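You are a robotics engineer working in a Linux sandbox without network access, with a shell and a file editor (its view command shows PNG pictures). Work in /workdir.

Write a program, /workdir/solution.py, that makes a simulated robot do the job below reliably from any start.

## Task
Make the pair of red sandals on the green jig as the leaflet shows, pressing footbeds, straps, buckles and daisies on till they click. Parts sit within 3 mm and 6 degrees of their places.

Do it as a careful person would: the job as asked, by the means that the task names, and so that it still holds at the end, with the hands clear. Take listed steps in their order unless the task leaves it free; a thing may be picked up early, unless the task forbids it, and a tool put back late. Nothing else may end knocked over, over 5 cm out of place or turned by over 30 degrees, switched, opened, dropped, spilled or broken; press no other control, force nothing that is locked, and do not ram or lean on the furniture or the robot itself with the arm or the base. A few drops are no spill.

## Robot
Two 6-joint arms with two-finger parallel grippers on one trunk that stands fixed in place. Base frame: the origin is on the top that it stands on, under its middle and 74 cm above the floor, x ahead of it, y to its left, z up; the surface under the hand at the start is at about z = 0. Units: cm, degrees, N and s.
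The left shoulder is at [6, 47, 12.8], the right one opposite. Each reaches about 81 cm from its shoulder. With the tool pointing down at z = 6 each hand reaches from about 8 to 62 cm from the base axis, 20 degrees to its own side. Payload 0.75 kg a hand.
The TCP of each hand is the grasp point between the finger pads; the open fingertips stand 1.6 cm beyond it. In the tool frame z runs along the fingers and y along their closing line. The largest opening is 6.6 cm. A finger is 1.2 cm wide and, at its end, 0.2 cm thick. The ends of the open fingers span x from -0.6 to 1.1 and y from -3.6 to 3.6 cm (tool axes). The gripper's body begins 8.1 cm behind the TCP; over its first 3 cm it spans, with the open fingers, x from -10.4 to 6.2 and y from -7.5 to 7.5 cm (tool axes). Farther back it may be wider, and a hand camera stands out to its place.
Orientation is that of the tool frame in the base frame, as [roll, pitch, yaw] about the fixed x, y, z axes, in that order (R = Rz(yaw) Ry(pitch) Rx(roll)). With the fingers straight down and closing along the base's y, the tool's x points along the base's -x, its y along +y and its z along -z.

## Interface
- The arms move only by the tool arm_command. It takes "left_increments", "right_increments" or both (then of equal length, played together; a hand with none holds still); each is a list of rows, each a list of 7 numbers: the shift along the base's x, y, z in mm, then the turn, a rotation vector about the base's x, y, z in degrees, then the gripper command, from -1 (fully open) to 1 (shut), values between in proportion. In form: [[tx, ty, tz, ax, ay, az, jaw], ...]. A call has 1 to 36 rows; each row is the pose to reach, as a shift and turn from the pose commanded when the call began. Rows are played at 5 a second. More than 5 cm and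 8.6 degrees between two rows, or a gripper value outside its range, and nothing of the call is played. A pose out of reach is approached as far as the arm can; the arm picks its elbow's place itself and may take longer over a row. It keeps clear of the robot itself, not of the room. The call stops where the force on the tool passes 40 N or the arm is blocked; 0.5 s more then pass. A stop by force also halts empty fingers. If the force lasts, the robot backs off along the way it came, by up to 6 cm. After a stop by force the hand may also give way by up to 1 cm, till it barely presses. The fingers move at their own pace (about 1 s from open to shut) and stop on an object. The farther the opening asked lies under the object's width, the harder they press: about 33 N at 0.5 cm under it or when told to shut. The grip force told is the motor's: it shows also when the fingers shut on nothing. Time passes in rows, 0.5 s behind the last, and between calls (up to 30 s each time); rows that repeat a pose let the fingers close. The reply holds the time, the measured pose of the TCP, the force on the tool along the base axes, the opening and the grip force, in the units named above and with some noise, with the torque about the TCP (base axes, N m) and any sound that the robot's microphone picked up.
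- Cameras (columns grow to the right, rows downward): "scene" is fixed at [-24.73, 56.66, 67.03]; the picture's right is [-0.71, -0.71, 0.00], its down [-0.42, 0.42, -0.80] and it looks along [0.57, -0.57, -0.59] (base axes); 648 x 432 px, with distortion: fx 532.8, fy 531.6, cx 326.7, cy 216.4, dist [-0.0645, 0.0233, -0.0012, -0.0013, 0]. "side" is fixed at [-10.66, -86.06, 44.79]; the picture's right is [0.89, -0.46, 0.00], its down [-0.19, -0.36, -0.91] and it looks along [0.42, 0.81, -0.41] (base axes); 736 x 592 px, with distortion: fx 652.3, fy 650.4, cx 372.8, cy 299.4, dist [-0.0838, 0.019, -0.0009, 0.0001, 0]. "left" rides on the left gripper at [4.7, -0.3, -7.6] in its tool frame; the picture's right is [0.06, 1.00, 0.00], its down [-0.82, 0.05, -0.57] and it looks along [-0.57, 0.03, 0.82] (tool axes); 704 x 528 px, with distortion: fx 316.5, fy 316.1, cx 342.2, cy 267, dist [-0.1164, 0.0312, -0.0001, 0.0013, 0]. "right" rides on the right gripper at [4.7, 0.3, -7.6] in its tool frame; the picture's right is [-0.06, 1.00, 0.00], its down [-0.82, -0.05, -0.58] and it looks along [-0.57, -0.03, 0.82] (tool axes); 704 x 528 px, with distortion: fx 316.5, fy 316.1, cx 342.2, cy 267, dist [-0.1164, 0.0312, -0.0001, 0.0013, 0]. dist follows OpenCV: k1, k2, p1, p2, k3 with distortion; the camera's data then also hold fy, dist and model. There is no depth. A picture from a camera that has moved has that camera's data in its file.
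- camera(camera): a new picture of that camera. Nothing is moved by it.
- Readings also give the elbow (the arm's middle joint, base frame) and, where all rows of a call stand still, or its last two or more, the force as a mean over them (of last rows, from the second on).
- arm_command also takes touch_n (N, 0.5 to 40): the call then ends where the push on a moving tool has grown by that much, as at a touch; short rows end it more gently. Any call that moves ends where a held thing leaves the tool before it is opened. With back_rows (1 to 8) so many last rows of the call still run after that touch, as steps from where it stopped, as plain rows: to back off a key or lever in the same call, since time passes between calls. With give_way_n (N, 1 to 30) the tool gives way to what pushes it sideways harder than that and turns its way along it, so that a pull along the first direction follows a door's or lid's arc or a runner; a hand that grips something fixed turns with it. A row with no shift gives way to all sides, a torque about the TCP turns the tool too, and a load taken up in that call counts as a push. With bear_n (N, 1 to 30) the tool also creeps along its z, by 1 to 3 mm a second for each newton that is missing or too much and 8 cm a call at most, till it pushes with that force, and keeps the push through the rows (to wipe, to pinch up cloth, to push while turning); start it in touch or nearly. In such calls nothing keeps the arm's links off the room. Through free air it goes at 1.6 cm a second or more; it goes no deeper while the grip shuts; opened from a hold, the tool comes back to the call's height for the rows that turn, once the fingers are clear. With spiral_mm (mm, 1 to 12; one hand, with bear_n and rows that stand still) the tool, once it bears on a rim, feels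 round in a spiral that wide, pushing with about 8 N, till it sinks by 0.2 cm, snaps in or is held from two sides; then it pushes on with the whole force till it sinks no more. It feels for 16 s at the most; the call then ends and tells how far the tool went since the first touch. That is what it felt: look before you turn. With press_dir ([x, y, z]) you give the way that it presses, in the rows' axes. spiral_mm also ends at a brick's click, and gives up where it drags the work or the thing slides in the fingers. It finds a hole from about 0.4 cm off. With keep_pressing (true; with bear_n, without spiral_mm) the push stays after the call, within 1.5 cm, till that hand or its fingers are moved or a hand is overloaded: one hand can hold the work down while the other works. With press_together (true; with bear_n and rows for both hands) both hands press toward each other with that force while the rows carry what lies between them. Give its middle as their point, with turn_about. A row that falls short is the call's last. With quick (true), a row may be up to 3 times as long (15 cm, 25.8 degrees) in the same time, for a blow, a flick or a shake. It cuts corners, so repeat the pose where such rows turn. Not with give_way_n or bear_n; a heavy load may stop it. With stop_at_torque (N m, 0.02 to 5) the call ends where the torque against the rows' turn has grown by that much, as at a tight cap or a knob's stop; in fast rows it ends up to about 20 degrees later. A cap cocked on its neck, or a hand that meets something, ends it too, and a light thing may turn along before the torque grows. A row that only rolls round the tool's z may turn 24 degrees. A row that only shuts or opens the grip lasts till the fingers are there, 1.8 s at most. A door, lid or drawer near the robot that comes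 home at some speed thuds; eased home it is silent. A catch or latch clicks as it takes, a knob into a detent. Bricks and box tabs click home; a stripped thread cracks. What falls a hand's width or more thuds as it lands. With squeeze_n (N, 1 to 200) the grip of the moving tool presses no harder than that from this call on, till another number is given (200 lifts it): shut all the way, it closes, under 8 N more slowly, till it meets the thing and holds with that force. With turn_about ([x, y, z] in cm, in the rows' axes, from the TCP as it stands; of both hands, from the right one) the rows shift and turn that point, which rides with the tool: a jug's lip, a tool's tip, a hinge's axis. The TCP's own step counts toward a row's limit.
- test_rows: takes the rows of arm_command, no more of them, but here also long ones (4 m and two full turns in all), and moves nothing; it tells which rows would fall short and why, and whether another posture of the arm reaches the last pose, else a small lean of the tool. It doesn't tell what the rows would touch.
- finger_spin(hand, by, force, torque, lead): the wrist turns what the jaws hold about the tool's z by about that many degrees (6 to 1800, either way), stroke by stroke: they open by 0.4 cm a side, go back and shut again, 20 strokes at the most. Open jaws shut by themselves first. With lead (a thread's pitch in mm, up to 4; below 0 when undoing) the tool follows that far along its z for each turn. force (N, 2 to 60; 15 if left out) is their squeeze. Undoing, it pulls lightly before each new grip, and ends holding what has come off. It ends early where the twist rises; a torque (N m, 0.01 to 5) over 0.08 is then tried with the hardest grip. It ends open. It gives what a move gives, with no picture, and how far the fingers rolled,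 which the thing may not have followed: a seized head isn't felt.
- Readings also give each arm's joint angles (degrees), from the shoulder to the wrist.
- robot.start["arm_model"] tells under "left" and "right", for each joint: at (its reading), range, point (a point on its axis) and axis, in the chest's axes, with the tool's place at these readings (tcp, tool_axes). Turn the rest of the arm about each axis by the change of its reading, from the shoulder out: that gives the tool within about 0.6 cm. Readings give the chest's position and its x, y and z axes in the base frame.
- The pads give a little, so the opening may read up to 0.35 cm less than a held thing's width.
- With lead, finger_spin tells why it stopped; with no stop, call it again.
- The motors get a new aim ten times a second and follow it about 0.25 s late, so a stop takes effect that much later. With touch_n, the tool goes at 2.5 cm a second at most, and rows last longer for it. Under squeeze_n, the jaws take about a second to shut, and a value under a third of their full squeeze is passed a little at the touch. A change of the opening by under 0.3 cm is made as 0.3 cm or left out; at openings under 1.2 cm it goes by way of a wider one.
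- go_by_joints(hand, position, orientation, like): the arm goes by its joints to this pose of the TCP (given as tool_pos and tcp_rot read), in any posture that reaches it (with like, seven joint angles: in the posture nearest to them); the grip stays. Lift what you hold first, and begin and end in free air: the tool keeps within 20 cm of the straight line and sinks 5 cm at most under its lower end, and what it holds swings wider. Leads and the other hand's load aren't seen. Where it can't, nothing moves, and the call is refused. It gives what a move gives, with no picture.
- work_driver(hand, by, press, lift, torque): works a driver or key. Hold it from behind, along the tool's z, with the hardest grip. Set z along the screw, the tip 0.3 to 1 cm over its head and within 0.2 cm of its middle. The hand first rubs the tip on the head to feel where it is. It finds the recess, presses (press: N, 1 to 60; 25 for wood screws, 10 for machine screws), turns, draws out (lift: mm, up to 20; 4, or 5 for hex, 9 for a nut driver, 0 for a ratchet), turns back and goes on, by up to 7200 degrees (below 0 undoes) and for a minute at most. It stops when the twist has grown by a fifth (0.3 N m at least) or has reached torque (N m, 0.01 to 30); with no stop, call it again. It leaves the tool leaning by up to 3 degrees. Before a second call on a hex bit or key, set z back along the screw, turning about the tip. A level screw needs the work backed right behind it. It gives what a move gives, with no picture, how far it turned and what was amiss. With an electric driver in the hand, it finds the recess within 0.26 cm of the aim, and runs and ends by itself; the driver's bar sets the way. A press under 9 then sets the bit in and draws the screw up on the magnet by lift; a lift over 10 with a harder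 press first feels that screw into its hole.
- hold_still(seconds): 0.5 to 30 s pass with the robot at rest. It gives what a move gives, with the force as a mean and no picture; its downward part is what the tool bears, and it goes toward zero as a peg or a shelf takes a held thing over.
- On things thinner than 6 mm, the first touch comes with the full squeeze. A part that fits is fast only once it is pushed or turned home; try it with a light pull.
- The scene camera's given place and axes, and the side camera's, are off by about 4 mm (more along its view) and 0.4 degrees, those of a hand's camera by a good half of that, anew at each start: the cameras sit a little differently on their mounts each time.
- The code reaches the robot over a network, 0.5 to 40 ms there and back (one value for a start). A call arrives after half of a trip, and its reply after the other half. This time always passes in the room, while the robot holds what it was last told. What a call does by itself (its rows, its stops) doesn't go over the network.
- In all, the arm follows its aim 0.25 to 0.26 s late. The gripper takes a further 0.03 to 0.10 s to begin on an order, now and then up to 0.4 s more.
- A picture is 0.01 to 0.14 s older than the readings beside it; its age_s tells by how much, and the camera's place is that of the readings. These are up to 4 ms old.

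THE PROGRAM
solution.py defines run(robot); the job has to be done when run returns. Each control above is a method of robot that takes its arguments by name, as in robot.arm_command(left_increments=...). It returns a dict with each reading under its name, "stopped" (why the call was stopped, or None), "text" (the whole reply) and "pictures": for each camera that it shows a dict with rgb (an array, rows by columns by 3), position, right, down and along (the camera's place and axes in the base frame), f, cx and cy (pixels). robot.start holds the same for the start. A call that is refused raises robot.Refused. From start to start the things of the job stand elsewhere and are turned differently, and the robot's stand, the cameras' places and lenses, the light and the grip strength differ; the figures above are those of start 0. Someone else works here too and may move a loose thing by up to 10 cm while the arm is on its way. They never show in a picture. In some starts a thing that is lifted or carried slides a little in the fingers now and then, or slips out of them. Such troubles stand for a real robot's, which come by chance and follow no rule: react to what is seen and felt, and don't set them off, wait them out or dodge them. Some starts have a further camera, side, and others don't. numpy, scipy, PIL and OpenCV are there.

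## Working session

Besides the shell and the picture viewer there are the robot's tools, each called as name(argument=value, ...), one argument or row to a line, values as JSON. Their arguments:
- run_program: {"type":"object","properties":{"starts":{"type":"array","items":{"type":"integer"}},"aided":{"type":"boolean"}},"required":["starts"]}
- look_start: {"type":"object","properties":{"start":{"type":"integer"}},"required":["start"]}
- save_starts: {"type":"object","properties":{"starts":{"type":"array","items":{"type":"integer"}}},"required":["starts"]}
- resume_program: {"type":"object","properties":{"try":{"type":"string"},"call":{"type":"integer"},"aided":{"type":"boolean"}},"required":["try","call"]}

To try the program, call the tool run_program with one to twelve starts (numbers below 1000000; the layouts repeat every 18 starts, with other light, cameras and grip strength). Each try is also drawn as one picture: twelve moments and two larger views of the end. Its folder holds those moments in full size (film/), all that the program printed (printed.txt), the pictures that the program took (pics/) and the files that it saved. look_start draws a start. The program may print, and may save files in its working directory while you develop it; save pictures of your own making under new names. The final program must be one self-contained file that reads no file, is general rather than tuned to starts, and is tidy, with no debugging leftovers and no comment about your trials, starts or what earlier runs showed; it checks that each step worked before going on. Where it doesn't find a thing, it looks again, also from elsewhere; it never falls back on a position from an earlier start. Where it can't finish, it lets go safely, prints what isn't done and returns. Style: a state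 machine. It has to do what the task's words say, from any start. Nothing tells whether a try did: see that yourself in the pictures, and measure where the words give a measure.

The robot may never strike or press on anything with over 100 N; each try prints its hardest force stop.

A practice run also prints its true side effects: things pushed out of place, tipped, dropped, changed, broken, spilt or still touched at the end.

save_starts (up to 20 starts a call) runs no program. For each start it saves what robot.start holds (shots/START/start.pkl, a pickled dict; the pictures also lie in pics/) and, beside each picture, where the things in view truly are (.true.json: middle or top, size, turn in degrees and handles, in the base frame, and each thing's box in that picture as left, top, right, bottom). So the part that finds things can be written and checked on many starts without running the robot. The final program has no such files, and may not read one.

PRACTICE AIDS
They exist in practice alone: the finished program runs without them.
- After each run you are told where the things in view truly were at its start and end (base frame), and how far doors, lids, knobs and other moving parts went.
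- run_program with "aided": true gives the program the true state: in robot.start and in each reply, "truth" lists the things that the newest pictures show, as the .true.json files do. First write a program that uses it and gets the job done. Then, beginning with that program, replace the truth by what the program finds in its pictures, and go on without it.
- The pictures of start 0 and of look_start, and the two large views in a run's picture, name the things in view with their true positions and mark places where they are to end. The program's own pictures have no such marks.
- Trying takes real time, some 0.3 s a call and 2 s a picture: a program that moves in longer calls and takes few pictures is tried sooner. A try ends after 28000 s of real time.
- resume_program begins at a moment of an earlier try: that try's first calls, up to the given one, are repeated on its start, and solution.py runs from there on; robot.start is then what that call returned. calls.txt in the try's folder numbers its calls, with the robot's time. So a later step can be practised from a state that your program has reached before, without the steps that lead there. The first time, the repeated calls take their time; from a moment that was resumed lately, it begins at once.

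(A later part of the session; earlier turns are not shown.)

View /workdir/runs/038_start9012/film.png

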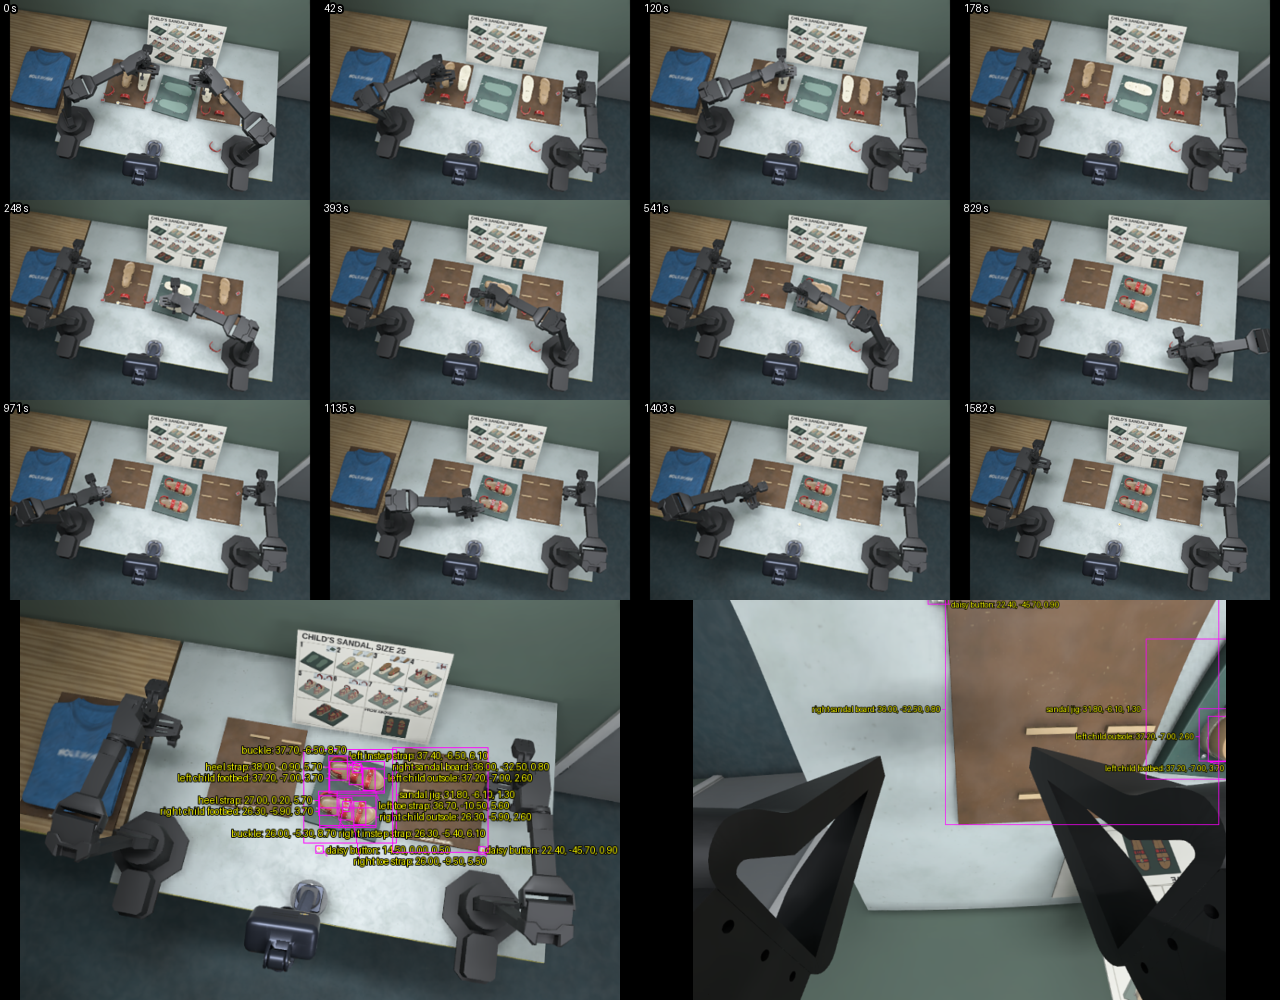

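```bash
cd /workdir && ls runs/038_start9012/pics | grep png | tail -90 | tr '\n' ' '; echo; cat src/g_search.py src/i_bench.py
```

```text
616_right.png 624_right.png 628_right.png 636_right.png 639_right.png 644_right.png 655_right.png 658_right.png 660_right.png 676_right.png 679_right.png 685_left.png 689_left.png 694_left.png 701_left.png 704_left.png 706_left.png 725_right.png 728_right.png 731_right.png 734_right.png 739_right.png 749_right.png 752_right.png 754_right.png 771_right.png 774_right.png 779_left.png 782_left.png 787_left.png 792_left.png 797_left.png 811_right.png 815_right.png 818_right.png 821_right.png 824_right.png 827_right.png 830_right.png 834_right.png 838_right.png 841_right.png 844_right.png 847_right.png 850_right.png 854_right.png 857_right.png 860_right.png 863_right.png 866_right.png 869_right.png 872_right.png 876_right.png 879_right.png 882_right.png 885_right.png 891_right.png 895_right.png 898_right.png 901_right.png 904_right.png 907_right.png 913_left.png 916_left.png 919_left.png 922_left.png 925_left.png 928_left.png 931_left.png 935_left.png 938_left.png 941_left.png 944_left.png 947_left.png 950_left.png 953_left.png 956_left.png 959_left.png 962_left.png 965_left.png 968_left.png 971_left.png 974_left.png 977_left.png 980_left.png 983_left.png 986_left.png 990_left.png 995_left.png 999_left.png 
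# ---------------------------------------------------------------- searching

WORK_AREA = ((-4, 60), (-56, 56))


def evidence(view, points, colours, others):
    """For each colour, how much better it explains the picture at these points than the known things do."""
    pixels = view.project(points)
    rgb, shown = view.colours(pixels), view.shows(pixels)
    known = cast([Aspect(view, body) for body in others], pixels[shown])[1]
    explained = np.zeros(len(known))
    for colour in np.unique(known):
        explained[known == colour] = likeness(colour, rgb[shown][known == colour])
    out = np.zeros(points.shape[:-1] + (len(colours),), np.float32)
    out[shown] = np.transpose([likeness(colour, rgb[shown]) - explained for colour in colours])
    return out, shown


def sees(view, point, lowest=.55):
    ray = view.pose[:3, 3] - point
    return ray[2] > lowest * np.linalg.norm(ray) and view.shows(view.project(point[None])[None])[0, 0]


def best_views(views, point, count):
    """The nearest views of a point, chosen to look from different sides."""
    left, chosen = [view for view in views if sees(view, point)], []
    while left and len(chosen) < count:
        def cost(view):
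            ray = view.pose[:3, 3] - point
            repeats = sum(ramp(unit(ray) @ unit(other.pose[:3, 3] - point), .92, 1) for other in chosen)
            return np.linalg.norm(ray) * (1 + .5 * repeats)
        chosen.append(min(left, key=cost))
        left.remove(chosen[-1])
    return chosen


def seeds(colour, size, heights, views, others, area, count, room=None):
    """Places in the area where the views agree on unexplained patches of a colour and of about this size."""
    cell = np.clip(size / 8, .3, 1)
    xs, ys = np.arange(*area[0], cell), np.arange(*area[1], cell)
    layers = []
    for z in heights:
        grid, total, weight = level_grid(xs, ys, z), 0, .5
        for view in views:
            pixels = view.project(grid)
            near = view.shows(pixels) * ramp(unit(view.pose[:3, 3] - grid)[..., 2], .45, .7)
            total, weight = total + near * likeness(colour, view.colours(pixels)), weight + near
        layers.append(ramp(total / weight, .25, .6))
    found = np.max(layers, 0) * (room.ground(grid, 3) < BASE_TOP - .5 if room else 1)
    for body in others:
        dots, faces = body.shape.dots(.25)
        dots = dots[np.isin(body.shape.colours[faces], LOOK_ALIKES.get(colour, colour))]
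        cells = ((apply(body.pose, dots)[:, :2] - (xs[0], ys[0])) / cell).round()
        taken = np.zeros(found.shape, bool)
        taken[tuple(cells[((cells >= 0) & (cells < found.shape)).all(1)].astype(int).T)] = True
        found[ndimage.binary_dilation(taken, np.ones((3, 3)))] = 0
    middle, surround = [ndimage.gaussian_filter(found, share * size / cell, mode='constant') for share in (.33, 1.5)]
    found = middle - 1.5 * surround
    floor, places = max(.1 * found.max(), .01), []
    while found.max() > floor and len(places) < count:
        i, j = np.unravel_index(found.argmax(), found.shape)
        places.append(np.array([xs[i], ys[j]]))
        found[np.hypot(xs[:, None] - xs[i], ys - ys[j]) < .9 * size] = 0
    return places


def silhouettes(shape, poses, view, centre, cell, half, colours):
    """The shape at each pose as the view would see it on the level plane through the centre."""
    dots, faces = shape.dots(round(cell / 1.7, 2))
    eye, side = view.pose[:3, 3], 2 * half + 1
    towards = ((invert(poses) @ np.r_[eye, 1])[:, :3] - shape.middle) @ shape.normals[faces].T > 0
    rays = (apply(poses, dots) - eye).astype(np.float32)
    cells = (eye[:2] - centre[:2] + rays[..., :2] * (centre[2] - eye[2]) / rays[..., 2:]) / cell + half + .5
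    which, dot = np.nonzero(towards & ((cells >= 0) & (cells < side)).all(-1))
    labels = np.full((len(poses), side, side), -1, np.int8)
    labels[(which, *cells[which, dot].astype(int).T)] = shape.colours[faces[dot]]
    return (labels[:, None] == np.reshape(colours, (-1, 1, 1))).reshape(len(poses), -1).astype(np.float32)


def guesses(shape, rotations, place, floors, views, others, count):
    """Poses near a place, resting on one of the floors, whose silhouettes explain the views best."""
    cell, half, travel = max(.12, shape.radius / 15), 19, 10
    colours = np.unique(shape.colours)
    rotations, floors = np.tile(rotations, (len(floors), 1, 1)), np.repeat(floors, len(rotations))
    heights = floors - ((shape.corners - shape.middle) @ rotations[:, 2].T).min(0)
    poses = pose(rotations, raised(np.tile(place, (len(heights), 1)), heights)) @ shift(*-shape.middle)
    centre = np.r_[place, heights.min()]
    steps = cell * np.arange(-half - travel, half + travel + 1)
    grid = level_grid(place[0] + steps, place[1] + steps, centre[2])
    near = [body for body in others if np.linalg.norm(body.middle - centre) < body.shape.radius + steps[-1] + 4]
    scores = np.zeros(((2 * travel + 1) ** 2, len(poses)))
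    for view in views:
        windows = np.lib.stride_tricks.sliding_window_view(evidence(view, grid, colours, near)[0],
                                                           (2 * half + 1,) * 2, (0, 1))
        scores += windows.reshape(len(scores), -1) @ silhouettes(shape, poses, view, centre, cell, half, colours).T
    poses[:, :2, 3] += cell * (np.transpose(np.divmod(scores.argmax(0), 2 * travel + 1)) - travel)
    scores, chosen = scores.max(0) * cell ** 2 / max(1, len(views)), []
    for k in np.argsort(-scores):
        distance, angle = apart(np.array([p for _, p in chosen] + [poses[k]]), poses[k])
        if len(chosen) < count and scores[k] > 0 and ((angle > 28) | (distance > .5 * shape.radius))[:-1].all():
            chosen.append((scores[k], poses[k]))
    return chosen


def candidates(part, colour, views, others, area, room):
    """The most promising poses of a part in the area, from patches of one of its colours."""
    size, trials = part.shape.radius, []
    for place in seeds(colour, size, np.arange(.6, min(5, 3 * size), .7), views, others, area, 8, room):
        grounds = room.ground(raised(place + oblong(size / 2, size / 2, size / 3), 0)).round(1)
        floors = np.percentile(grounds, [0, 50, 100], method='nearest').clip(0, np.median(grounds) + .9)
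        ranked = guesses(part.shape, part.rotations(), place, np.unique(floors),
                         best_views(views, np.r_[place, 2], 5), others, 6)
        trials += [(score * .8 ** rank, guess) for rank, (score, guess) in enumerate(ranked)
                   if abs(Body(part.shape, guess).middle[1]) < WORK_AREA[1][1]]
    return [guess for _, guess in sorted(trials, key=lambda trial: -trial[0])[:14]]


def implausibility(part, views, others, room):
    """What speaks against a pose that fits the edges: wrong colours, being sunk in the ground or upside down."""
    dots = apply(part.pose, part.shape.dots(.3)[0])
    sunk = (dots[:, 2] < room.ground(dots) - .3).mean()
    return .5 * ramp(filling(part, views, others), .6, 0) + .5 * ramp(sunk, .3, .6) + .12 * (part.pose[2, 2] < -.7)
# ---------------------------------------------------------------- the bench

GOOD_FIT = .5
UNSEEN_HEIGHT = 7
IN_HAND = spread((.1, .15, .3), (2, 5, 2))  # how far a part may shift in the grip: level, between the pads, down


class Bench:
    """What is known about the things on the table."""

    def __init__(self, hands):
        self.hands, self.calibration = hands, Calibration()
        self.jig = Body(make_jig(), None)
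        self.boards = {1: Body(make_board(), None), -1: Body(make_board().mirrored(), None)}
        self.parts = [Part(kind, side) for kind in KINDS for side in (1, -1)]

    @property
    def landmarks(self):
        return [body for body in (self.jig, *self.boards.values()) if body.pose is not None]

    @property
    def bodies(self):
        return self.landmarks + [part for part in self.parts if part.pose is not None]

    @property
    def due(self):
        """The next part in the leaflet's order."""
        return next((part for part in self.parts if part.on_jig is None), None)

    def neighbours(self, part):
        """The loose parts that lie close to this one, the closest first."""
        def dots(body):
            return apply(body.pose, body.shape.dots(.5)[0])[:, :2]
        gaps = {other: np.linalg.norm(dots(other)[:, None] - dots(part), axis=-1).min() for other in self.parts
                if other is not part and other.on_jig is None and other.pose is not None}
        return sorted((other for other in gaps if gaps[other] < 2.5), key=gaps.get)

    def leaflet(self):
        """The middle of the leaflet's lower edge, just behind the boards."""
        places = np.array([board.pose[:2, 3] for board in self.boards.values()])
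        return places[:, 0].mean() + LEAFLET_GAP, places[:, 1].mean()

    def half(self, side, overlap=-8):
        """The area on one side of the table's middle, reaching over it by the overlap."""
        return WORK_AREA[0], sorted((self.leaflet()[1] - overlap * side, WORK_AREA[1][side > 0]))

    def room(self, without=()):
        bases = [hand.shoulder[:3, 3] for hand in self.hands]
        if len(self.landmarks) < 3:
            return Room([], bases, (44, 0), UNSEEN_HEIGHT)
        return Room([body for body in self.bodies if body not in without], bases, self.leaflet())

    def calibrate(self):
        self.calibration.solve()
        for part in self.parts:
            if part.on_jig is not None:
                part.pose = self.jig.pose @ part.on_jig

    def sandal(self, side):
        return [part for part in self.parts if part.side == side and part.on_jig is not None]

    def seat_of(self, part):
        """Where a part belongs; of the turns that look the same, the one nearest to how it is now."""
        below, fold = self.sandal(part.side), 360 / part.kind.folds
        if not below:
            return self.jig.pose @ shift(*FOOTPRINT * (part.side, 1, 1)) @ shift(z=.08)
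        seat = below[0].pose @ part.seat
        return seat @ pose(turn(2, fold * round(yaw_of(invert(seat) @ part.pose) / fold)))

    def accept(self, part, views):
        """The part is on; the views show where that has left the sandal."""
        part.pose = self.seat_of(part)
        part.on_jig = invert(self.jig.pose) @ part.pose
        self.fit_sandal(part.side, views, .3)

    def fit_sandal(self, side, views, doubt):
        """Slides and turns a sandal on the jig to where the views show it."""
        sandal = self.sandal(side)
        fit = fit_edges(sandal, views, self.bodies, sandal[0].pose, spread((doubt, doubt, .002), (.01, .01, 8 * doubt)),
                        (8, 5, 3, 2))
        for part in sandal:
            part.pose = fit.carry @ part.pose
            part.on_jig = invert(self.jig.pose) @ part.pose
        return fit

    def sight(self, view, landmark, reaches, doubt):
        """Fits a landmark in one view, whose pose may be off by about doubt cm, for the calibration."""
        fit = fit_edges([landmark], [view], self.bodies, view.pose, spread(doubt, 2 * doubt), reaches, 6.)
        if fit.count > 12 and fit.share > .45:
            self.calibration.add(view, landmark, invert(view.pose) @ fit.carry @ landmark.pose, fit.information)
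        return fit

    def learn_from(self, view):
        for landmark in self.landmarks:
            self.sight(view, landmark, (8, 4, 2), .3)
        self.calibrate()

    def spot(self, landmark, colour, yaws, views, area):
        """Finds a landmark in the first view that shows it well, however far that view's pose is off."""
        for view in views:
            trials = []
            for place in seeds(colour, landmark.shape.radius, [1.], [view], [], area, 1):
                for _, guess in guesses(landmark.shape, turn(2, yaws), place, [0], [view], [], 8):
                    fit = fit_edges([Body(landmark.shape, guess)], [view], [], view.pose, spread(1.5, 4),
                                    (28, 20, 12, 8, 5, 3), 6.)
                    trials.append((fit.share * (fit.count > 100), fit.carry @ guess, fit.information))
            share, seen, information = max(trials, key=lambda trial: trial[0], default=(0, None, None))
            if share > (.7 if landmark is self.jig else .45):
                if landmark.pose is None:
                    landmark.pose = level_pose(*seen[:2, 3], 0, yaw_of(seen))
                self.calibration.add(view, landmark, invert(view.pose) @ seen, information)
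                self.calibrate()
                return True
        return False

    def find_landmarks(self, hand, views):
        """Calibrates an arm on the jig and on its own board; False if one of them isn't found."""
        for landmark, colour, yaws, middle in ((self.jig, GREEN, np.arange(0, 360, 10), 0),
                                               (self.boards[hand.side], BROWN, np.arange(-120, -59, 6), 28)):
            centre = np.array([33, middle * hand.side, 1])
            ranked = sorted(views, key=lambda view: -view.shows(view.project(
                level_grid(np.arange(-12, 13), np.arange(-12, 13), 0) + centre)).sum()
                / np.linalg.norm(view.pose[:3, 3] - centre) ** .5)
            if not self.spot(landmark, colour, yaws, ranked[:4], centre[:2, None] + (-22, 22)):
                return False
            for view in ranked[:6]:
                self.sight(view, landmark, (24, 16, 10, 6, 3), 1.)
                self.calibrate()
        return True

    def recalibrate(self, views, reaches):
        self.calibration.sightings.clear()
        for view, landmark in itertools.product(views, self.landmarks):
            self.sight(view, landmark, reaches, .3)
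        self.calibrate()

    def refine(self, part, views, reaches=(6, 3, 2), doubt=(.3, 6)):
        """Fits a part's pose to the views; doubt says how far off it may be, in cm and degrees."""
        fit = fit_edges([part], views, self.bodies, shift(*part.middle), spread(*doubt), reaches,
                        min(4., 1.5 * part.shape.radius), .5)
        part.pose = fit.carry @ part.pose
        return fit

    def measure(self, part, views):
        """Like refine, but takes a part to lie flat unless the pictures speak against it."""
        free, leaning = self.refine(part, views), part.pose
        up = unit(part.pose[2, :3] * (abs(part.pose[2, :3]) == abs(part.pose[2, :3]).max()))
        if up @ part.pose[2, :3] > np.cos(np.radians(14)):
            middle = shift(*part.middle)
            part.pose = middle @ from_twist(np.r_[0, 0, 0, np.cross(part.pose[:3, :3] @ up, (0, 0, 1))]) @ invert(
                middle) @ part.pose
            flat = self.refine(part, views, (8, 4, 3, 2), (.2, (.2, .2, 4)))
            if flat.share > free.share - .12:
                return flat
        part.pose = leaning
        return free

    def find_in_hand(self, part, shape, view):
        """Fits a held part, which may have slid down or swung between the pads; None if it isn't seen."""
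        others = [body for body in self.bodies if body is not part]
        pads = view.tool @ shift(PAD_MIDDLE, 0, TIP - .4)
        level = unit(np.cross(pads[:3, 1], (0, 0, 1)))
        frame = pose(np.c_[level, pads[:3, 1], np.cross(level, pads[:3, 1])], pads[:3, 3])

        def fit(swing, slide, spreads):
            guess = frame @ pose(turn(1, swing), slide) @ invert(frame) @ part.pose
            result = fit_edges([Body(shape, guess)], [view], others, frame, spreads, (14, 9, 5, 3, 2),
                               min(4., 2 * shape.radius), .7)
            return result.share, result.carry @ guess

        share, seen = fit(0, (0, 0, 0), IN_HAND * ((1, 1, .6, 1, .3, 1) if part.kind.small else 1))
        if share < .68:
            shifts = [(swing, (0, 0, z)) for swing in (0, -12, 12, -25, 25, -40, 40, -55, 55) for z in (0, -.5)]
            shifts += [(0, (x, 0, 0)) for x in (-1.4, -.7, .7, 1.4)]
            best = max((fit(swing, slide, 2 * IN_HAND) for swing, slide in shifts), key=lambda trial: trial[0])
            if best[0] > max(.6 if part.kind.small else .45, share + .12):
                share, seen = best
        if part.kind.small:  # it cannot have slid far away from the camera without falling out
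            rays = np.array([part.middle, Body(shape, seen).middle]) - view.pose[:3, 3]
            seen = shift(*unit(rays[1]) * min(0, .12 - np.diff(np.linalg.norm(rays, axis=1))[0])) @ seen
        return seen if share > .3 else None

    def find(self, part, views, area):
        """Searches these views for a part, within the area; it has no pose afterwards if it isn't there."""
        expected, part.pose = [] if part.pose is None else [part.pose], None
        others, room, bare = self.bodies, self.room(), self.room(self.parts)
        for colour in part.kind.colours:
            fits = []
            for part.pose in expected + candidates(part, colour, views, others, area, room):
                near = best_views(views, part.middle, 5)
                share = self.refine(part, near, (12, 8, 5, 3, 2), (.5, 12)).share
                if share > GOOD_FIT:
                    fits.append((share - implausibility(part, near, others, bare), part.pose))
            share, part.pose = max(fits, key=lambda fit: fit[0], default=(0, None))
            if share > GOOD_FIT:
                return self.measure(part, best_views(views, part.middle, 5))
        part.pose = None
        return None
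```

```bash
cd /workdir && cat src/j_plan.py; python - <<'E'
import cv2,numpy as np
fs=['792_left','797_left','811_right','815_right','818_right','821_right','824_right','827_right','830_right']
ims=[cv2.resize(cv2.imread(f'runs/038_start9012/pics/{f}.png'),(528,396)) for f in fs]
for im,f in zip(ims,fs): cv2.putText(im,f,(5,20),0,.6,(0,0,255),2)
cv2.imwrite('tmp/a.png',np.vstack([np.hstack(ims[i:i+3]) for i in (0,3,6)]))
E
```

```text
# ---------------------------------------------------------------- planning

STAND_OFF = 4.5
STEP_COST = 8.
SIGHT = unit(np.array([-4.4, 0, 9]))  # from the camera to the fingertips, in the tool's axes


@dataclass
class Step:
    """One carry of a part: to its seat, or to a place from which it can be taken better."""
    hand: Hand
    grasp: Grasp
    goal: np.ndarray
    seats: bool


def posture_cost(hand, tools):
    """How awkward tool poses are for an arm; infinite where it can't take them."""
    joints = hand.linkage.joints(tools)
    slack = np.minimum(joints - JOINT_LOW, JOINT_HIGH - joints)
    from_base = np.linalg.norm(tools[..., :2, 3] - hand.shoulder[:2, 3], axis=-1)
    cost = (4 * (ramp(slack, 25, 0) ** 2 * (1, 1, 1, 1, 1, .3)).sum(-1) + 4 * ramp(from_base, 22, 12)
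            + (np.degrees(np.arccos(np.clip(-tools[..., 2, 2], -1, 1))) / 28) ** 2)
    return np.where(within_limits(joints, (2, 2, 10, 2, 2, 2)), cost, np.inf)


def grasp_costs(hands, grasps, poses, room):
    """Cost of each hand and grasp for taking or leaving a part at each of the poses."""
    costs = np.full((len(poses), len(hands), len(grasps)), np.inf)
    for g, grasp in enumerate(grasps):
        tools = poses @ grasp.tool
        which = np.flatnonzero(tools[:, 2, 2] < -.45)
        postures = np.transpose([np.max([posture_cost(hand, at) for at in (
            tools[which], grasp.backed_off(tools[which], STAND_OFF), shift(z=STAND_OFF) @ tools[which])], 0)
            for hand in hands])
        reached = np.isfinite(postures).any(1)
        which, postures = which[reached], postures[reached]
        roominess = np.full(len(which), 3)
        for distance in (0, 1.2, 3):
            free = roominess > 0
            roominess[free] = np.minimum(roominess[free], room.roominess(
                grasp.backed_off(tools[which[free]], distance), *gripper_points(grasp.gap)))
        costs[which, :, g] = postures + grasp.cost / 2 + np.array([np.inf, 4, 1, 0])[roominess, None]
    return costs


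def free_spots(part, room, hands):
    """Roomy level places for setting a part down: some near each arm and some between them."""
    grid = level_grid(np.arange(-4, 60, 1.), np.arange(-55, 56, 1.), 0)
    ground = room.ground(grid)
    size = 2 * int(part.shape.radius + 1.2) + 1
    level = (ndimage.maximum_filter(ground, size) - ndimage.minimum_filter(ground, size) < .05) & (ground < 1.2)
    level &= (abs(grid[..., :2] - (28.5, 0)) < (21, 46)).all(-1)
    space = ndimage.distance_transform_edt(ground < 2)
    grid[..., 2] = ground
    spots = []
    for wish in [(14, 0)] + [hand.shoulder[:2, 3] + (x, -hand.side * y) for hand in hands
                             for x, y in ((8, 28), (28, 14))]:
        merit = np.where(level, 3 * np.minimum(space, 9) - np.linalg.norm(grid[..., :2] - wish, axis=-1), -np.inf)
        if np.isfinite(merit.max()):
            spots.append(grid[np.unravel_index(merit.argmax(), merit.shape)].copy())
            level &= np.linalg.norm(grid[..., :2] - spots[-1][:2], axis=-1) > 4
    return spots


def resting_poses(part, spots):
    """The part at each spot, turned all ways, on each side on which it rests safely."""
    leans = [turn(0, x) @ turn(1, y) for x, y in part.kind.leans if x % 90 == y % 90 == 0]
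    rotations = (turn(2, np.arange(0, 360, 20))[:, None] @ leans).reshape(-1, 3, 3)
    heights = -((part.shape.corners - part.shape.middle) @ rotations[:, 2].T).min(0)
    return np.vstack([pose(rotations, spot + np.outer(heights, (0, 0, 1))) @ shift(*-part.shape.middle)
                      for spot in spots])


def pressing_poses(hand, points):
    """Tool poses with the fingertips at the origin; first those in which the arm gets to all the points with ease."""
    rotations = down(*np.meshgrid(np.arange(0, 360, 30), np.arange(-24, 25, 12))).reshape(-1, 3, 3)
    tools = pose(rotations) @ shift(-PAD_MIDDLE, 0, -TIP)
    costs = np.max([posture_cost(hand, shift(*point + (0, 0, z)) @ tools)
                    for point in points for z in (0, STAND_OFF)], 0)
    return tools[np.argsort(costs + apart(tools, hand.tool)[1] / 90)]


class Planner:
    """Finds the cheapest way of a part to its seat, by way of other places if need be; with no seat, out of the way."""

    def __init__(self, part, seat, hands, room, under_way=None):
        self.part, self.hands, self.room, self.seating = part, hands, room, seat is not None
        self.grasps = part.grasps() + ([under_way.grasp] if under_way else [])
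        self.poses, self.costs = part.pose[None], grasp_costs(hands, self.grasps, part.pose[None], room)
        if self.seating:
            self.add_goals(seat @ pose(turn(2, np.arange(part.kind.folds) * 360 / part.kind.folds)))
        else:
            self.add_rests()
        self.first_rest = len(self.poses)
        downward = 80 * SIGHT if part.kind.small else np.array([0, 0, 25])
        self.costs[1:] += [np.linalg.norm(downward) + grasp.tool[2, :3] @ downward + grasp.cost
                           for grasp in self.grasps]
        if under_way:
            self.costs[0] = np.inf
            self.costs[0, hands.index(under_way.hand), -1] = 0

    def add_goals(self, goals):
        """More places to take the part to; those like the goal of a failed step cost more."""
        costs = grasp_costs(self.hands, self.grasps, goals, self.room)
        for failed in self.part.failed_steps:
            distance, angle = apart(goals, failed.goal)
            costs += (3 * ramp(distance, 8, 0) * ramp(angle, 120, 0))[:, None, None]
        self.poses, self.costs = np.vstack([self.poses, goals]), np.vstack([self.costs, costs])

    def add_rests(self):
        self.add_goals(resting_poses(self.part, free_spots(self.part, self.room, self.hands)))

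    def bar_seats(self):
        """The part has to be set down and taken anew before it goes to its seat."""
        self.costs[1:self.first_rest, :, -1] = np.inf

    def first_step(self):
        direct = (self.costs[0] + self.costs[1:self.first_rest].min(0)).min()
        if self.seating and direct > STEP_COST + 4 and len(self.poses) == self.first_rest:
            self.add_rests()
        to_go = np.full(len(self.poses), np.inf)
        for _ in range(5):
            to_go[0], to_go[1:self.first_rest] = np.inf, 0
            onward = self.costs + to_go[:, None, None]
            to_go = (self.costs + onward.min(0)).min((1, 2)) + STEP_COST
        totals = self.costs[0] + onward.min(0)
        if not np.isfinite(totals.min()):
            return None
        h, g = np.unravel_index(totals.argmin(), totals.shape)
        goal = onward[:, h, g].argmin()
        self.chosen = np.array([0, goal]), h, g
        return Step(self.hands[h], self.grasps[g], self.poses[goal], self.seating and goal < self.first_rest)

    def rule_out(self, ends):
        """Bars the last step's grasp at its start, its goal or both."""
        nodes, h, g = self.chosen
        self.costs[nodes[ends], h, g] = np.inf
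```

View /workdir/tmp/a.png

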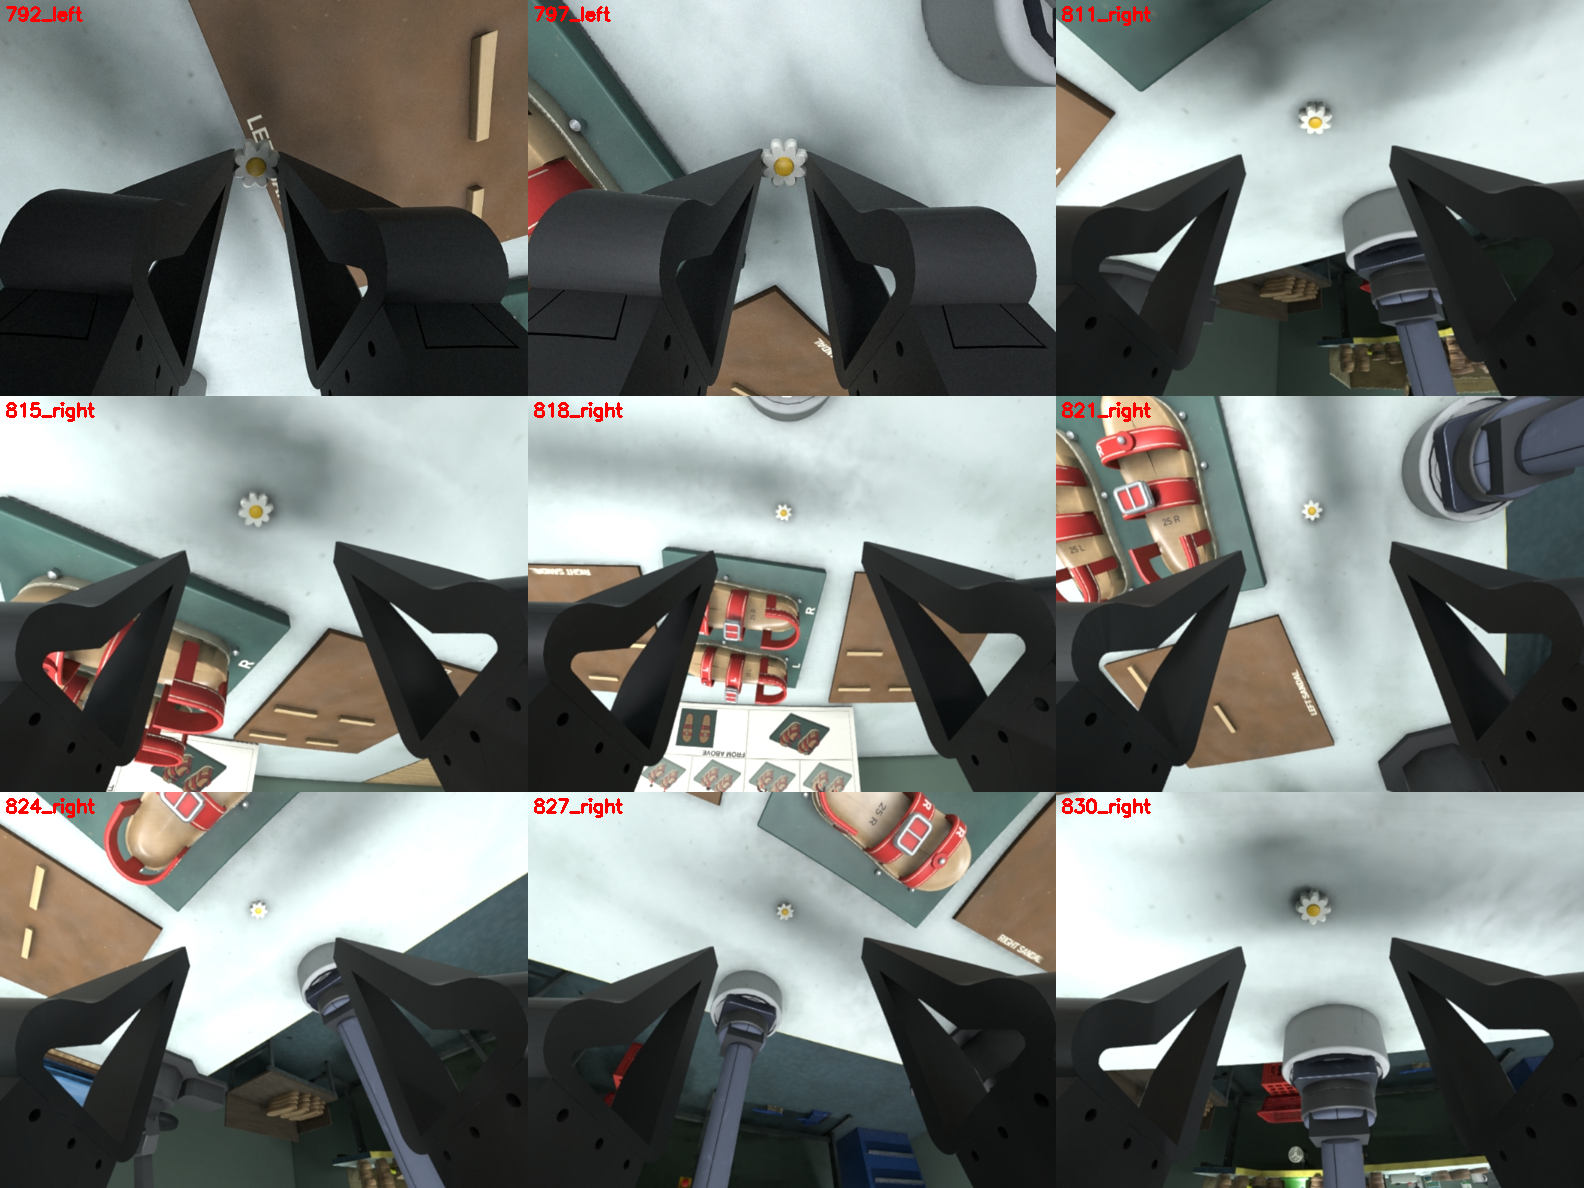

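```bash
cd /workdir && cat src/c_vision.py; grep -n "def make_daisy" -A16 src/b_shapes.py; sed -n 1,40p src/b_shapes.py
```

```text
# ---------------------------------------------------------------- pictures

TABLE_GREY = 180
PALE = (TAN, CREAM, MINT, WHITE)
LOOK_ALIKES = {WHITE: (WHITE, CREAM, STEEL), STEEL: (STEEL, WHITE)}
ANY = (-9, -8, 8, 9)
# Soft limits of log green, log red over green and log blue over green, against the table's colour.
LOOKS = {
    RED: [(ANY, (.3, .6, 8, 9), (-.6, -.4, 8, 9)), ((-.9, -.6, 8, 9), (.24, .38, 8, 9), (-.19, -.12, 8, 9))],
    TAN: [((-.85, -.45, 8, 9), (.08, .14, .29, .42), (-.55, -.42, -.12, -.06)),
          (ANY, (.08, .14, .29, .42), (-.55, -.42, -.3, -.22))],
    CREAM: [((-1.1, -.5, 8, 9), (-.02, .04, .11, .17), (-.26, -.17, -.06, -.02)),
            ((.15, .3, 8, 9), (-.05, -.01, .11, .17), (-.26, -.17, 0, .04))],
    GREEN: [((-9, -8, -.45, -.1), (-.45, -.33, -.1, -.04), (-.2, -.13, 0, .06))],
    MINT: [((-.75, -.35, 8, 9), (-.27, -.2, -.1, -.04), (-.17, -.11, -.03, .02))],
    BROWN: [((-9, -8, -.6, -.2), (.08, .17, .32, .45), (-.42, -.32, -.13, -.05))],
    WHITE: [((-1.4, -.8, 8, 9), (.005, .045, .11, .2), (-.2, -.09, .02, .07))],
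    STEEL: [((-1.6, -1, 8, 9), (-.13, -.05, .14, .35), (-.12, -.05, .06, .12))],
    YELLOW: [((-1.6, -1, 8, 9), (0, .1, .35, .5), (-9, -8, -.6, -.38))],
    BLACK: [((-9, -8, -.9, -.4), ANY, ANY)],
    TABLE: [((-1.6, -1, 8, 9), (-.08, -.03, .02, .06), (-.08, -.03, .03, .08))],
    SHADE: [(ANY, ANY, ANY)],
}
BLOWN = np.float32((273, 255, 237))  # pixels too bright for the camera have lost their colour; they count as cream


@dataclass(eq=False)
class Body:
    shape: Shape
    pose: np.ndarray

    @property
    def middle(self):
        return apply(self.pose, self.shape.middle[None])[0]


def likeness(colour, rgb):
    """How well balanced pixels fit a colour, from 0 to 1."""
    red, green, blue = np.moveaxis(np.log((rgb + 6) / (TABLE_GREY + 6)), -1, 0)
    traits = green, red - green, blue - green
    return np.max([np.prod([ramp(trait, a, b) * ramp(trait, d, c) for trait, (a, b, c, d) in zip(traits, box)], 0)
                   for box in LOOKS[colour]], 0)


@functools.lru_cache(maxsize=None)
def undistortion(width, height, f, fy, cx, cy, dist):
    """Maps to a slightly larger picture without distortion, its valid pixels and its centre."""
    size, centre = (width + 60, height + 44), np.array([cx + 30, cy + 22])
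    columns, rows = cv2.initUndistortRectifyMap(
        np.array([[f, 0, cx], [0, fy, cy], [0, 0, 1]]), np.array(dist), None,
        np.array([[f, 0, centre[0]], [0, f, centre[1]], [0, 0, 1]]), size, cv2.CV_32FC1)
    valid = (columns > 3) & (columns < width - 4) & (rows > 3) & (rows < height - 4)
    return columns, rows, valid.astype(np.uint8), centre


def sample(image, pixels, how=cv2.INTER_LINEAR):
    """Values of an image at pixels (rows, columns, 2); zero outside it."""
    return cv2.remap(image, pixels.astype(np.float32), None, how)


class View:
    """A picture of a hand camera, with the joint angles at which it was taken."""

    def __init__(self, picture, linkage, joints, gains):
        height, width = picture['rgb'].shape[:2]
        columns, rows, valid, self.centre = undistortion(
            width, height, *[picture[key] for key in ('f', 'fy', 'cx', 'cy')], tuple(picture['dist']))
        self.f, self.linkage, self.joints, self.gains = picture['f'], linkage, joints, gains
        self.image = cv2.remap(cv2.GaussianBlur(picture['rgb'], (0, 0), .6), columns, rows, cv2.INTER_CUBIC)
        self.free = valid.copy()
        self.located = None, None

    @property
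    def tool(self):
        """Where the tool was, by the newest calibration."""
        if self.located[0] is not self.linkage.errors:
            self.located = self.linkage.errors, self.linkage.tool(self.joints)
        return self.located[1]

    @property
    def pose(self):
        return self.tool @ self.linkage.mount

    def pixels(self, points):
        """Pixels of points given in the camera's axes."""
        return points[..., :2] / np.maximum(points[..., 2:], .3) * self.f + self.centre

    def project(self, points):
        return self.pixels(apply(invert(self.pose), points))

    def colours(self, pixels):
        rgb = sample(self.image, pixels).astype(np.float32)
        blown = ramp(rgb[..., :2].min(-1, keepdims=True), 244, 253)
        return rgb * self.gains * (1 - blown) + blown * BLOWN * self.gains.max()

    def shows(self, pixels):
        return sample(self.free, pixels, cv2.INTER_NEAREST) > 0

    def hide(self, points):
        """Takes the hull of these points out of the picture."""
        hull = cv2.convexHull(self.project(points).round().astype(np.int32))
        cv2.fillConvexPoly(self.free, hull, 0)
        cv2.polylines(self.free, [hull], True, 0, 7)

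    def hide_fingers(self, sections, opening):
        rings = finger_rings(sections, opening)
        for side, k in itertools.product((1, -1), range(len(rings) - 1)):
            self.hide(apply(self.tool, rings[k:k + 2].reshape(-1, 3) * [1, side, 1]))

    def find_edges(self, pixels, normals, colours, reach):
        """How far along its normal each outline pixel's true edge lies, and how clear that edge is."""
        steps = np.arange(-reach - 3, reach + 4)
        line = pixels[:, None] + steps[:, None] * normals[:, None]
        beside = 1.2 * normals[:, None, ::-1] * (-1, 1)
        profile = (self.colours(line - beside) + self.colours(line) + self.colours(line + beside)) / 3
        change = profile[:, 2:] - profile[:, :-2]
        steel = colours[:, None] == STEEL
        steepness = np.where(steel, change @ (1, -.5, -.5), np.linalg.norm(change, axis=-1) / 2)
        before, here, after = steepness[:, 1:-3], steepness[:, 2:-2], steepness[:, 3:-1]
        alike = np.zeros(profile.shape[:2])
        for colour in np.unique(colours):
            alike[colours == colour] = likeness(colour, profile[colours == colour])
        alike = np.where(steel, 1 - likeness(RED, profile), alike) if steel.any() else alike
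        darker = change[:, 2:-2].sum(-1) < 0
        ends = np.maximum(1 - alike[:, 5:-1], np.isin(colours, PALE)[:, None] * np.where(darker, .7, .3))
        ends = np.where(colours[:, None] == BLACK, ~darker, ends)
        scores = (alike[:, 1:-5] * ends * ramp(here / (profile[:, 3:-3].mean(-1) + 25), .02, .12)
                  * (here >= before) * (here > after) * self.shows(line[:, 3:-3]))
        offsets = steps[3:-3] + .5 * (before - after) / np.minimum(before - 2 * here + after, -1e-6)
        best = np.arange(len(pixels)), (scores * np.exp(-.85 * (steps[3:-3] / reach) ** 2)).argmax(1)
        return np.clip(offsets[best], -reach - 1, reach + 1), scores[best]


class Aspect:
    """The side of a body that is turned to a camera."""

    def __init__(self, view, body):
        self.view, self.shape = view, body.shape
        in_camera = invert(view.pose) @ body.pose
        self.corners = apply(in_camera, self.shape.corners)
        eye = invert(in_camera)[:3, 3]
        self.facing = ((eye - self.shape.corners[self.shape.faces[:, 0]]) * self.shape.normals).sum(1) > 0
        triangles = self.corners[self.shape.faces[self.facing]]
        walls = np.cross(triangles[:, [2, 0, 1]], triangles[:, [1, 2, 0]])
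        self.volumes, self.walls = (walls[:, 0] * triangles[:, 0]).sum(1), walls.astype(np.float32)
        pixels = view.pixels(self.corners)
        self.low, self.high = pixels.min(0), pixels.max(0)

    def hits(self, pixels):
        """Which pixels' rays meet the body, at what depth and colour; the farthest first."""
        inside = np.flatnonzero(((pixels >= self.low) & (pixels <= self.high)).all(1))
        rays = raised((pixels[inside] - self.view.centre) / self.view.f, 1).astype(np.float32)
        a, b, c = [rays @ self.walls[:, k].T for k in range(3)]
        ray, face = np.nonzero(np.minimum(np.minimum(a, b), c) >= 0)
        depth = self.volumes[face] / (a[ray, face] + b[ray, face] + c[ray, face] + 1e-12)
        order = np.argsort(-depth)
        return inside[ray[order]], depth[order], self.shape.colours[self.facing][face[order]]

    def outline(self, aspects, step):
        """Points a step apart on the visible outline, with their pixels' normals and their colours.

        Steel gleams too much to show its outline, save where it borders on red.
        """
        first, second = self.facing[self.shape.edge_faces.T]
        edges = np.vstack([self.shape.edges[first & ~second], self.shape.edges[second & ~first, ::-1]])
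        faces = np.r_[self.shape.edge_faces[first & ~second, 0], self.shape.edge_faces[second & ~first, 1]]
        a, b = self.corners[edges[:, 0]], self.corners[edges[:, 1]]
        length = np.r_[0, np.cumsum(np.linalg.norm(np.cross(unit(a), unit(b)), axis=1) * self.view.f)]
        at = np.arange(step / 2, length[-1], step)
        k = np.searchsorted(length, at, 'right') - 1
        points = a[k] + (b[k] - a[k]) * ((at - length[k]) / np.diff(length)[k])[:, None]
        normals, colours = unit(np.cross(a[k], b[k])[:, :2]), self.shape.colours[faces[k]]
        pixels, z = self.view.pixels(points), points[:, 2]
        keep = (z > 2) & self.view.shows(pixels[None])[0] if len(z) else z > 2
        points, normals, colours, pixels, z = points[keep], normals[keep], colours[keep], pixels[keep], z[keep]
        (outer, inner), (behind, own) = np.reshape(
            cast(aspects, np.vstack([pixels + 1.5 * normals, pixels - .7 * normals])), (2, 2, -1))
        keep = (own == colours) & (behind != colours) & (inner > z - .45) & (outer > z - .4)
        keep &= (colours != SHADE) & ((colours != STEEL) | (behind == RED))
        inlaid = (colours == RED) & (behind == STEEL)
        normals[inlaid], colours[inlaid] = -normals[inlaid], STEEL
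        return points[keep], normals[keep], colours[keep]


def cast(aspects, pixels):
    """Depth and colour of the nearest surface at each pixel."""
    depths, colours = np.full(len(pixels), 1e3), np.full(len(pixels), TABLE)
    for aspect in aspects:
        ray, depth, colour = aspect.hits(pixels)
        nearer = (depth > 0) & (depth < depths[ray])
        depths[ray[nearer]], colours[ray[nearer]] = depth[nearer], colour[nearer]
    return depths, colours


def in_line(view, bodies, group):
    """The bodies that may hide the group or lie behind it."""
    def cones(these):
        rays = np.reshape([body.middle for body in these], (-1, 3)) - view.pose[:3, 3]
        sines = np.array([body.shape.radius for body in these]) / np.linalg.norm(rays, axis=1)
        return unit(rays), np.arcsin(np.minimum(sines, 1))
    (rays, widths), (own_rays, own_widths) = cones(bodies), cones(group)
    near = (np.arccos(np.clip(rays @ own_rays.T, -1, 1)) < widths[:, None] + own_widths).any(1)
    return [body for body, keep in zip(bodies, near) if keep and body not in group]


@dataclass
class Fit:
    carry: np.ndarray  # takes the bodies from where they were thought to where they are seen
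    information: np.ndarray
    share: float  # of the visible outline that lies on edges
    count: int


def fit_edges(group, views, others, frame, spreads, reaches, step=4., bloom=.01):
    """Moves a rigid group of bodies onto the edges in the views.

    Spreads bound that move in the frame's axes; the outline may look about bloom pixels too large or too small.
    """
    scenery = [[Aspect(view, body) for body in in_line(view, others, group)] for view in views]
    moved, prior = np.eye(4), np.diag(np.r_[spreads, bloom] ** -2.)
    for reach in reaches:
        carry = frame @ moved @ invert(frame)
        rows = [np.zeros((0, 9))]
        for view, still in zip(views, scenery):
            aspects = [Aspect(view, Body(body.shape, carry @ body.pose)) for body in group]
            points, normals, colours = map(np.concatenate, zip(*[
                aspect.outline(aspects + still, step) for aspect in aspects]))
            if len(points):
                ways = view.f / points[:, 2:] * np.c_[normals, -(normals * points[:, :2]).sum(1) / points[:, 2]]
                to_frame = invert(frame @ moved) @ view.pose
                ways = ways @ to_frame[:3, :3].T
                rows.append(np.c_[ways, np.cross(apply(to_frame, points), ways), np.ones(len(ways)),
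                                  np.transpose(view.find_edges(view.pixels(points), normals, colours, reach))])
        rows = np.vstack(rows)
        slopes, offsets, clear = rows[:, :7], rows[:, 7], rows[:, 8] * (rows[:, 8] > .12)
        change, so_far = np.zeros(7), np.r_[to_twist(moved), 0]
        for scale in np.maximum(reach / np.array([1.5, 3, 5, 5]), .5):
            weights = clear / (1 + ((offsets - slopes @ change) / scale) ** 2) / (2 * scale) ** 2
            information = (slopes.T * weights) @ slopes
            change = np.linalg.solve(information + prior, slopes.T @ (weights * offsets) - prior @ so_far)
        moved = moved @ from_twist(change[:6])
    on_edge = (clear > 0) * ramp(abs(offsets - slopes @ change), 2, 1)
    return Fit(frame @ moved @ invert(frame), information[:6, :6], on_edge.sum() / (len(rows) + 5), len(rows))


def filling(body, views, others):
    """How well the pictures show the body's colours where they should be seen, from 0 to 1."""
    alike, colours = [np.zeros(0)], [np.zeros(0, int)]
    for view in views:
        aspect = Aspect(view, body)
        pixels = level_grid(*np.linspace(aspect.low, aspect.high, 24).T, 0)[..., :2]
        rgb, pixels = view.colours(pixels)[view.shows(pixels)], pixels[view.shows(pixels)]
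        depths, own = cast([aspect], pixels)
        seen = depths < cast([Aspect(view, other) for other in in_line(view, others, [body])], pixels)[0]
        for colour in np.unique(own[seen]):
            alike.append(likeness(colour, rgb[seen & (own == colour)]))
            colours.append(np.full(len(alike[-1]), colour))
    alike, colours = np.concatenate(alike), np.concatenate(colours)
    return min([alike[colours == colour].mean() for colour in np.unique(colours)
                if (colours == colour).mean() > .08], default=0)
195:def make_daisy():
196-    rays = turn(2, np.arange(48) * 7.5 - 22.5)[:, :2, 0]
197-    radii = np.tile([.79, .885, 1.01, 1.02, 1.01, .885], 8)[:, None]
198-    rings = [raised((radii - inset) * rays, z) for inset, z in ((.13, 0), (0, .115), (0, .66), (.13, .76))]
199-    return Shape([loft(rings, WHITE, triangulate(radii * rays)),
200-                  spindle((0, 0), [(.4, .75), (.38, .86), (.25, .87), (.03, .9)], YELLOW, 16)])
201-
202-
203-def finger_rings(sections, opening):
204-    """Rings of the finger on the tool's +y side; a section is z and the limits of x and y."""
205-    return np.array([[(x0, y0, z), (x1, y0, z), (x1, y1, z), (x0, y1, z)]
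206-                     for z, x0, x1, y0, y1 in sections]) + (0, .987 * opening / 2, 0)
207-
208-
209-def make_fingers(sections, opening):
210-    rings = finger_rings(sections, opening)
211-    return Shape([loft(rings, BLACK), loft(rings[:, ::-1] * [1, -1, 1], BLACK)])
# ---------------------------------------------------------------- shapes
# Left parts; x runs across the foot, y from heel to toe, z up from the underside.

RED, TAN, CREAM, GREEN, MINT, BROWN, WHITE, STEEL, YELLOW, BLACK, TABLE, SHADE = range(12)
SOLE = [(-.04, -8.32), (1.53, -7.66), (2.32, -5.81), (2.45, -2.93), (2.59, -.86), (3, 1.89), (3.1, 4.46),
        (2.44, 7.18), (.66, 8.37), (-1.55, 7.5), (-2.87, 5.22), (-3.17, 2.57), (-2.9, .07), (-2.58, -3.21),
        (-2.39, -5.91), (-1.64, -7.65)]
PINS = [(1.61, -8.23), (3.49, 1.87), (2.94, 7.29), (-2.94, 6.3), (-3.58, 1.91), (-1.68, -8.23)]
PEGS = [(.06, -5.23), (.06, 3.55)]
NOTCHES = [(-5.15, -3.88, 2.16, -2.24), (-1.63, .64, 2.23, -2.44), (2.79, 4.47, 2.84, -2.77)]
FOOTPRINT = np.array([-5.48, .27, 1.7])
BOARD_TOP = .8


class Shape:
    """A mesh made of closed solids, each given as corners, triangles and colour."""

    def __init__(self, solids):
        self.solids = solids
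        starts = np.cumsum([0] + [len(corners) for corners, _, _ in solids])
        self.corners = np.vstack([corners for corners, _, _ in solids])
        self.faces = np.vstack([faces + start for start, (_, faces, _) in zip(starts, solids)])
        self.colours = np.concatenate([[colour] * len(faces) for _, faces, colour in solids])
        a, b, c = np.swapaxes(self.corners[self.faces], 0, 1)
        self.areas = np.linalg.norm(np.cross(b - a, c - a), axis=1) / 2
        self.normals = unit(np.cross(b - a, c - a))
        halves = self.faces[:, [0, 1, 1, 2, 2, 0]].reshape(-1, 2)
        order = np.lexsort((halves.max(1), halves.min(1)))
        self.edges, self.edge_faces = halves[order[::2]], order.reshape(-1, 2) // 3
        low, high = self.corners.min(0), self.corners.max(0)
        self.middle, self.radius = (low + high) / 2, np.linalg.norm(self.corners - (low + high) / 2, axis=1).max()

    def mirrored(self):
        return Shape([(corners * [-1, 1, 1], faces[:, ::-1], colour) for corners, faces, colour in self.solids])

    def squashed(self, share):
        return Shape([(corners * [share, 1, 1], faces, colour) for corners, faces, colour in self.solids])

    @functools.lru_cache(maxsize=None)
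    def dots(self, gap):
```

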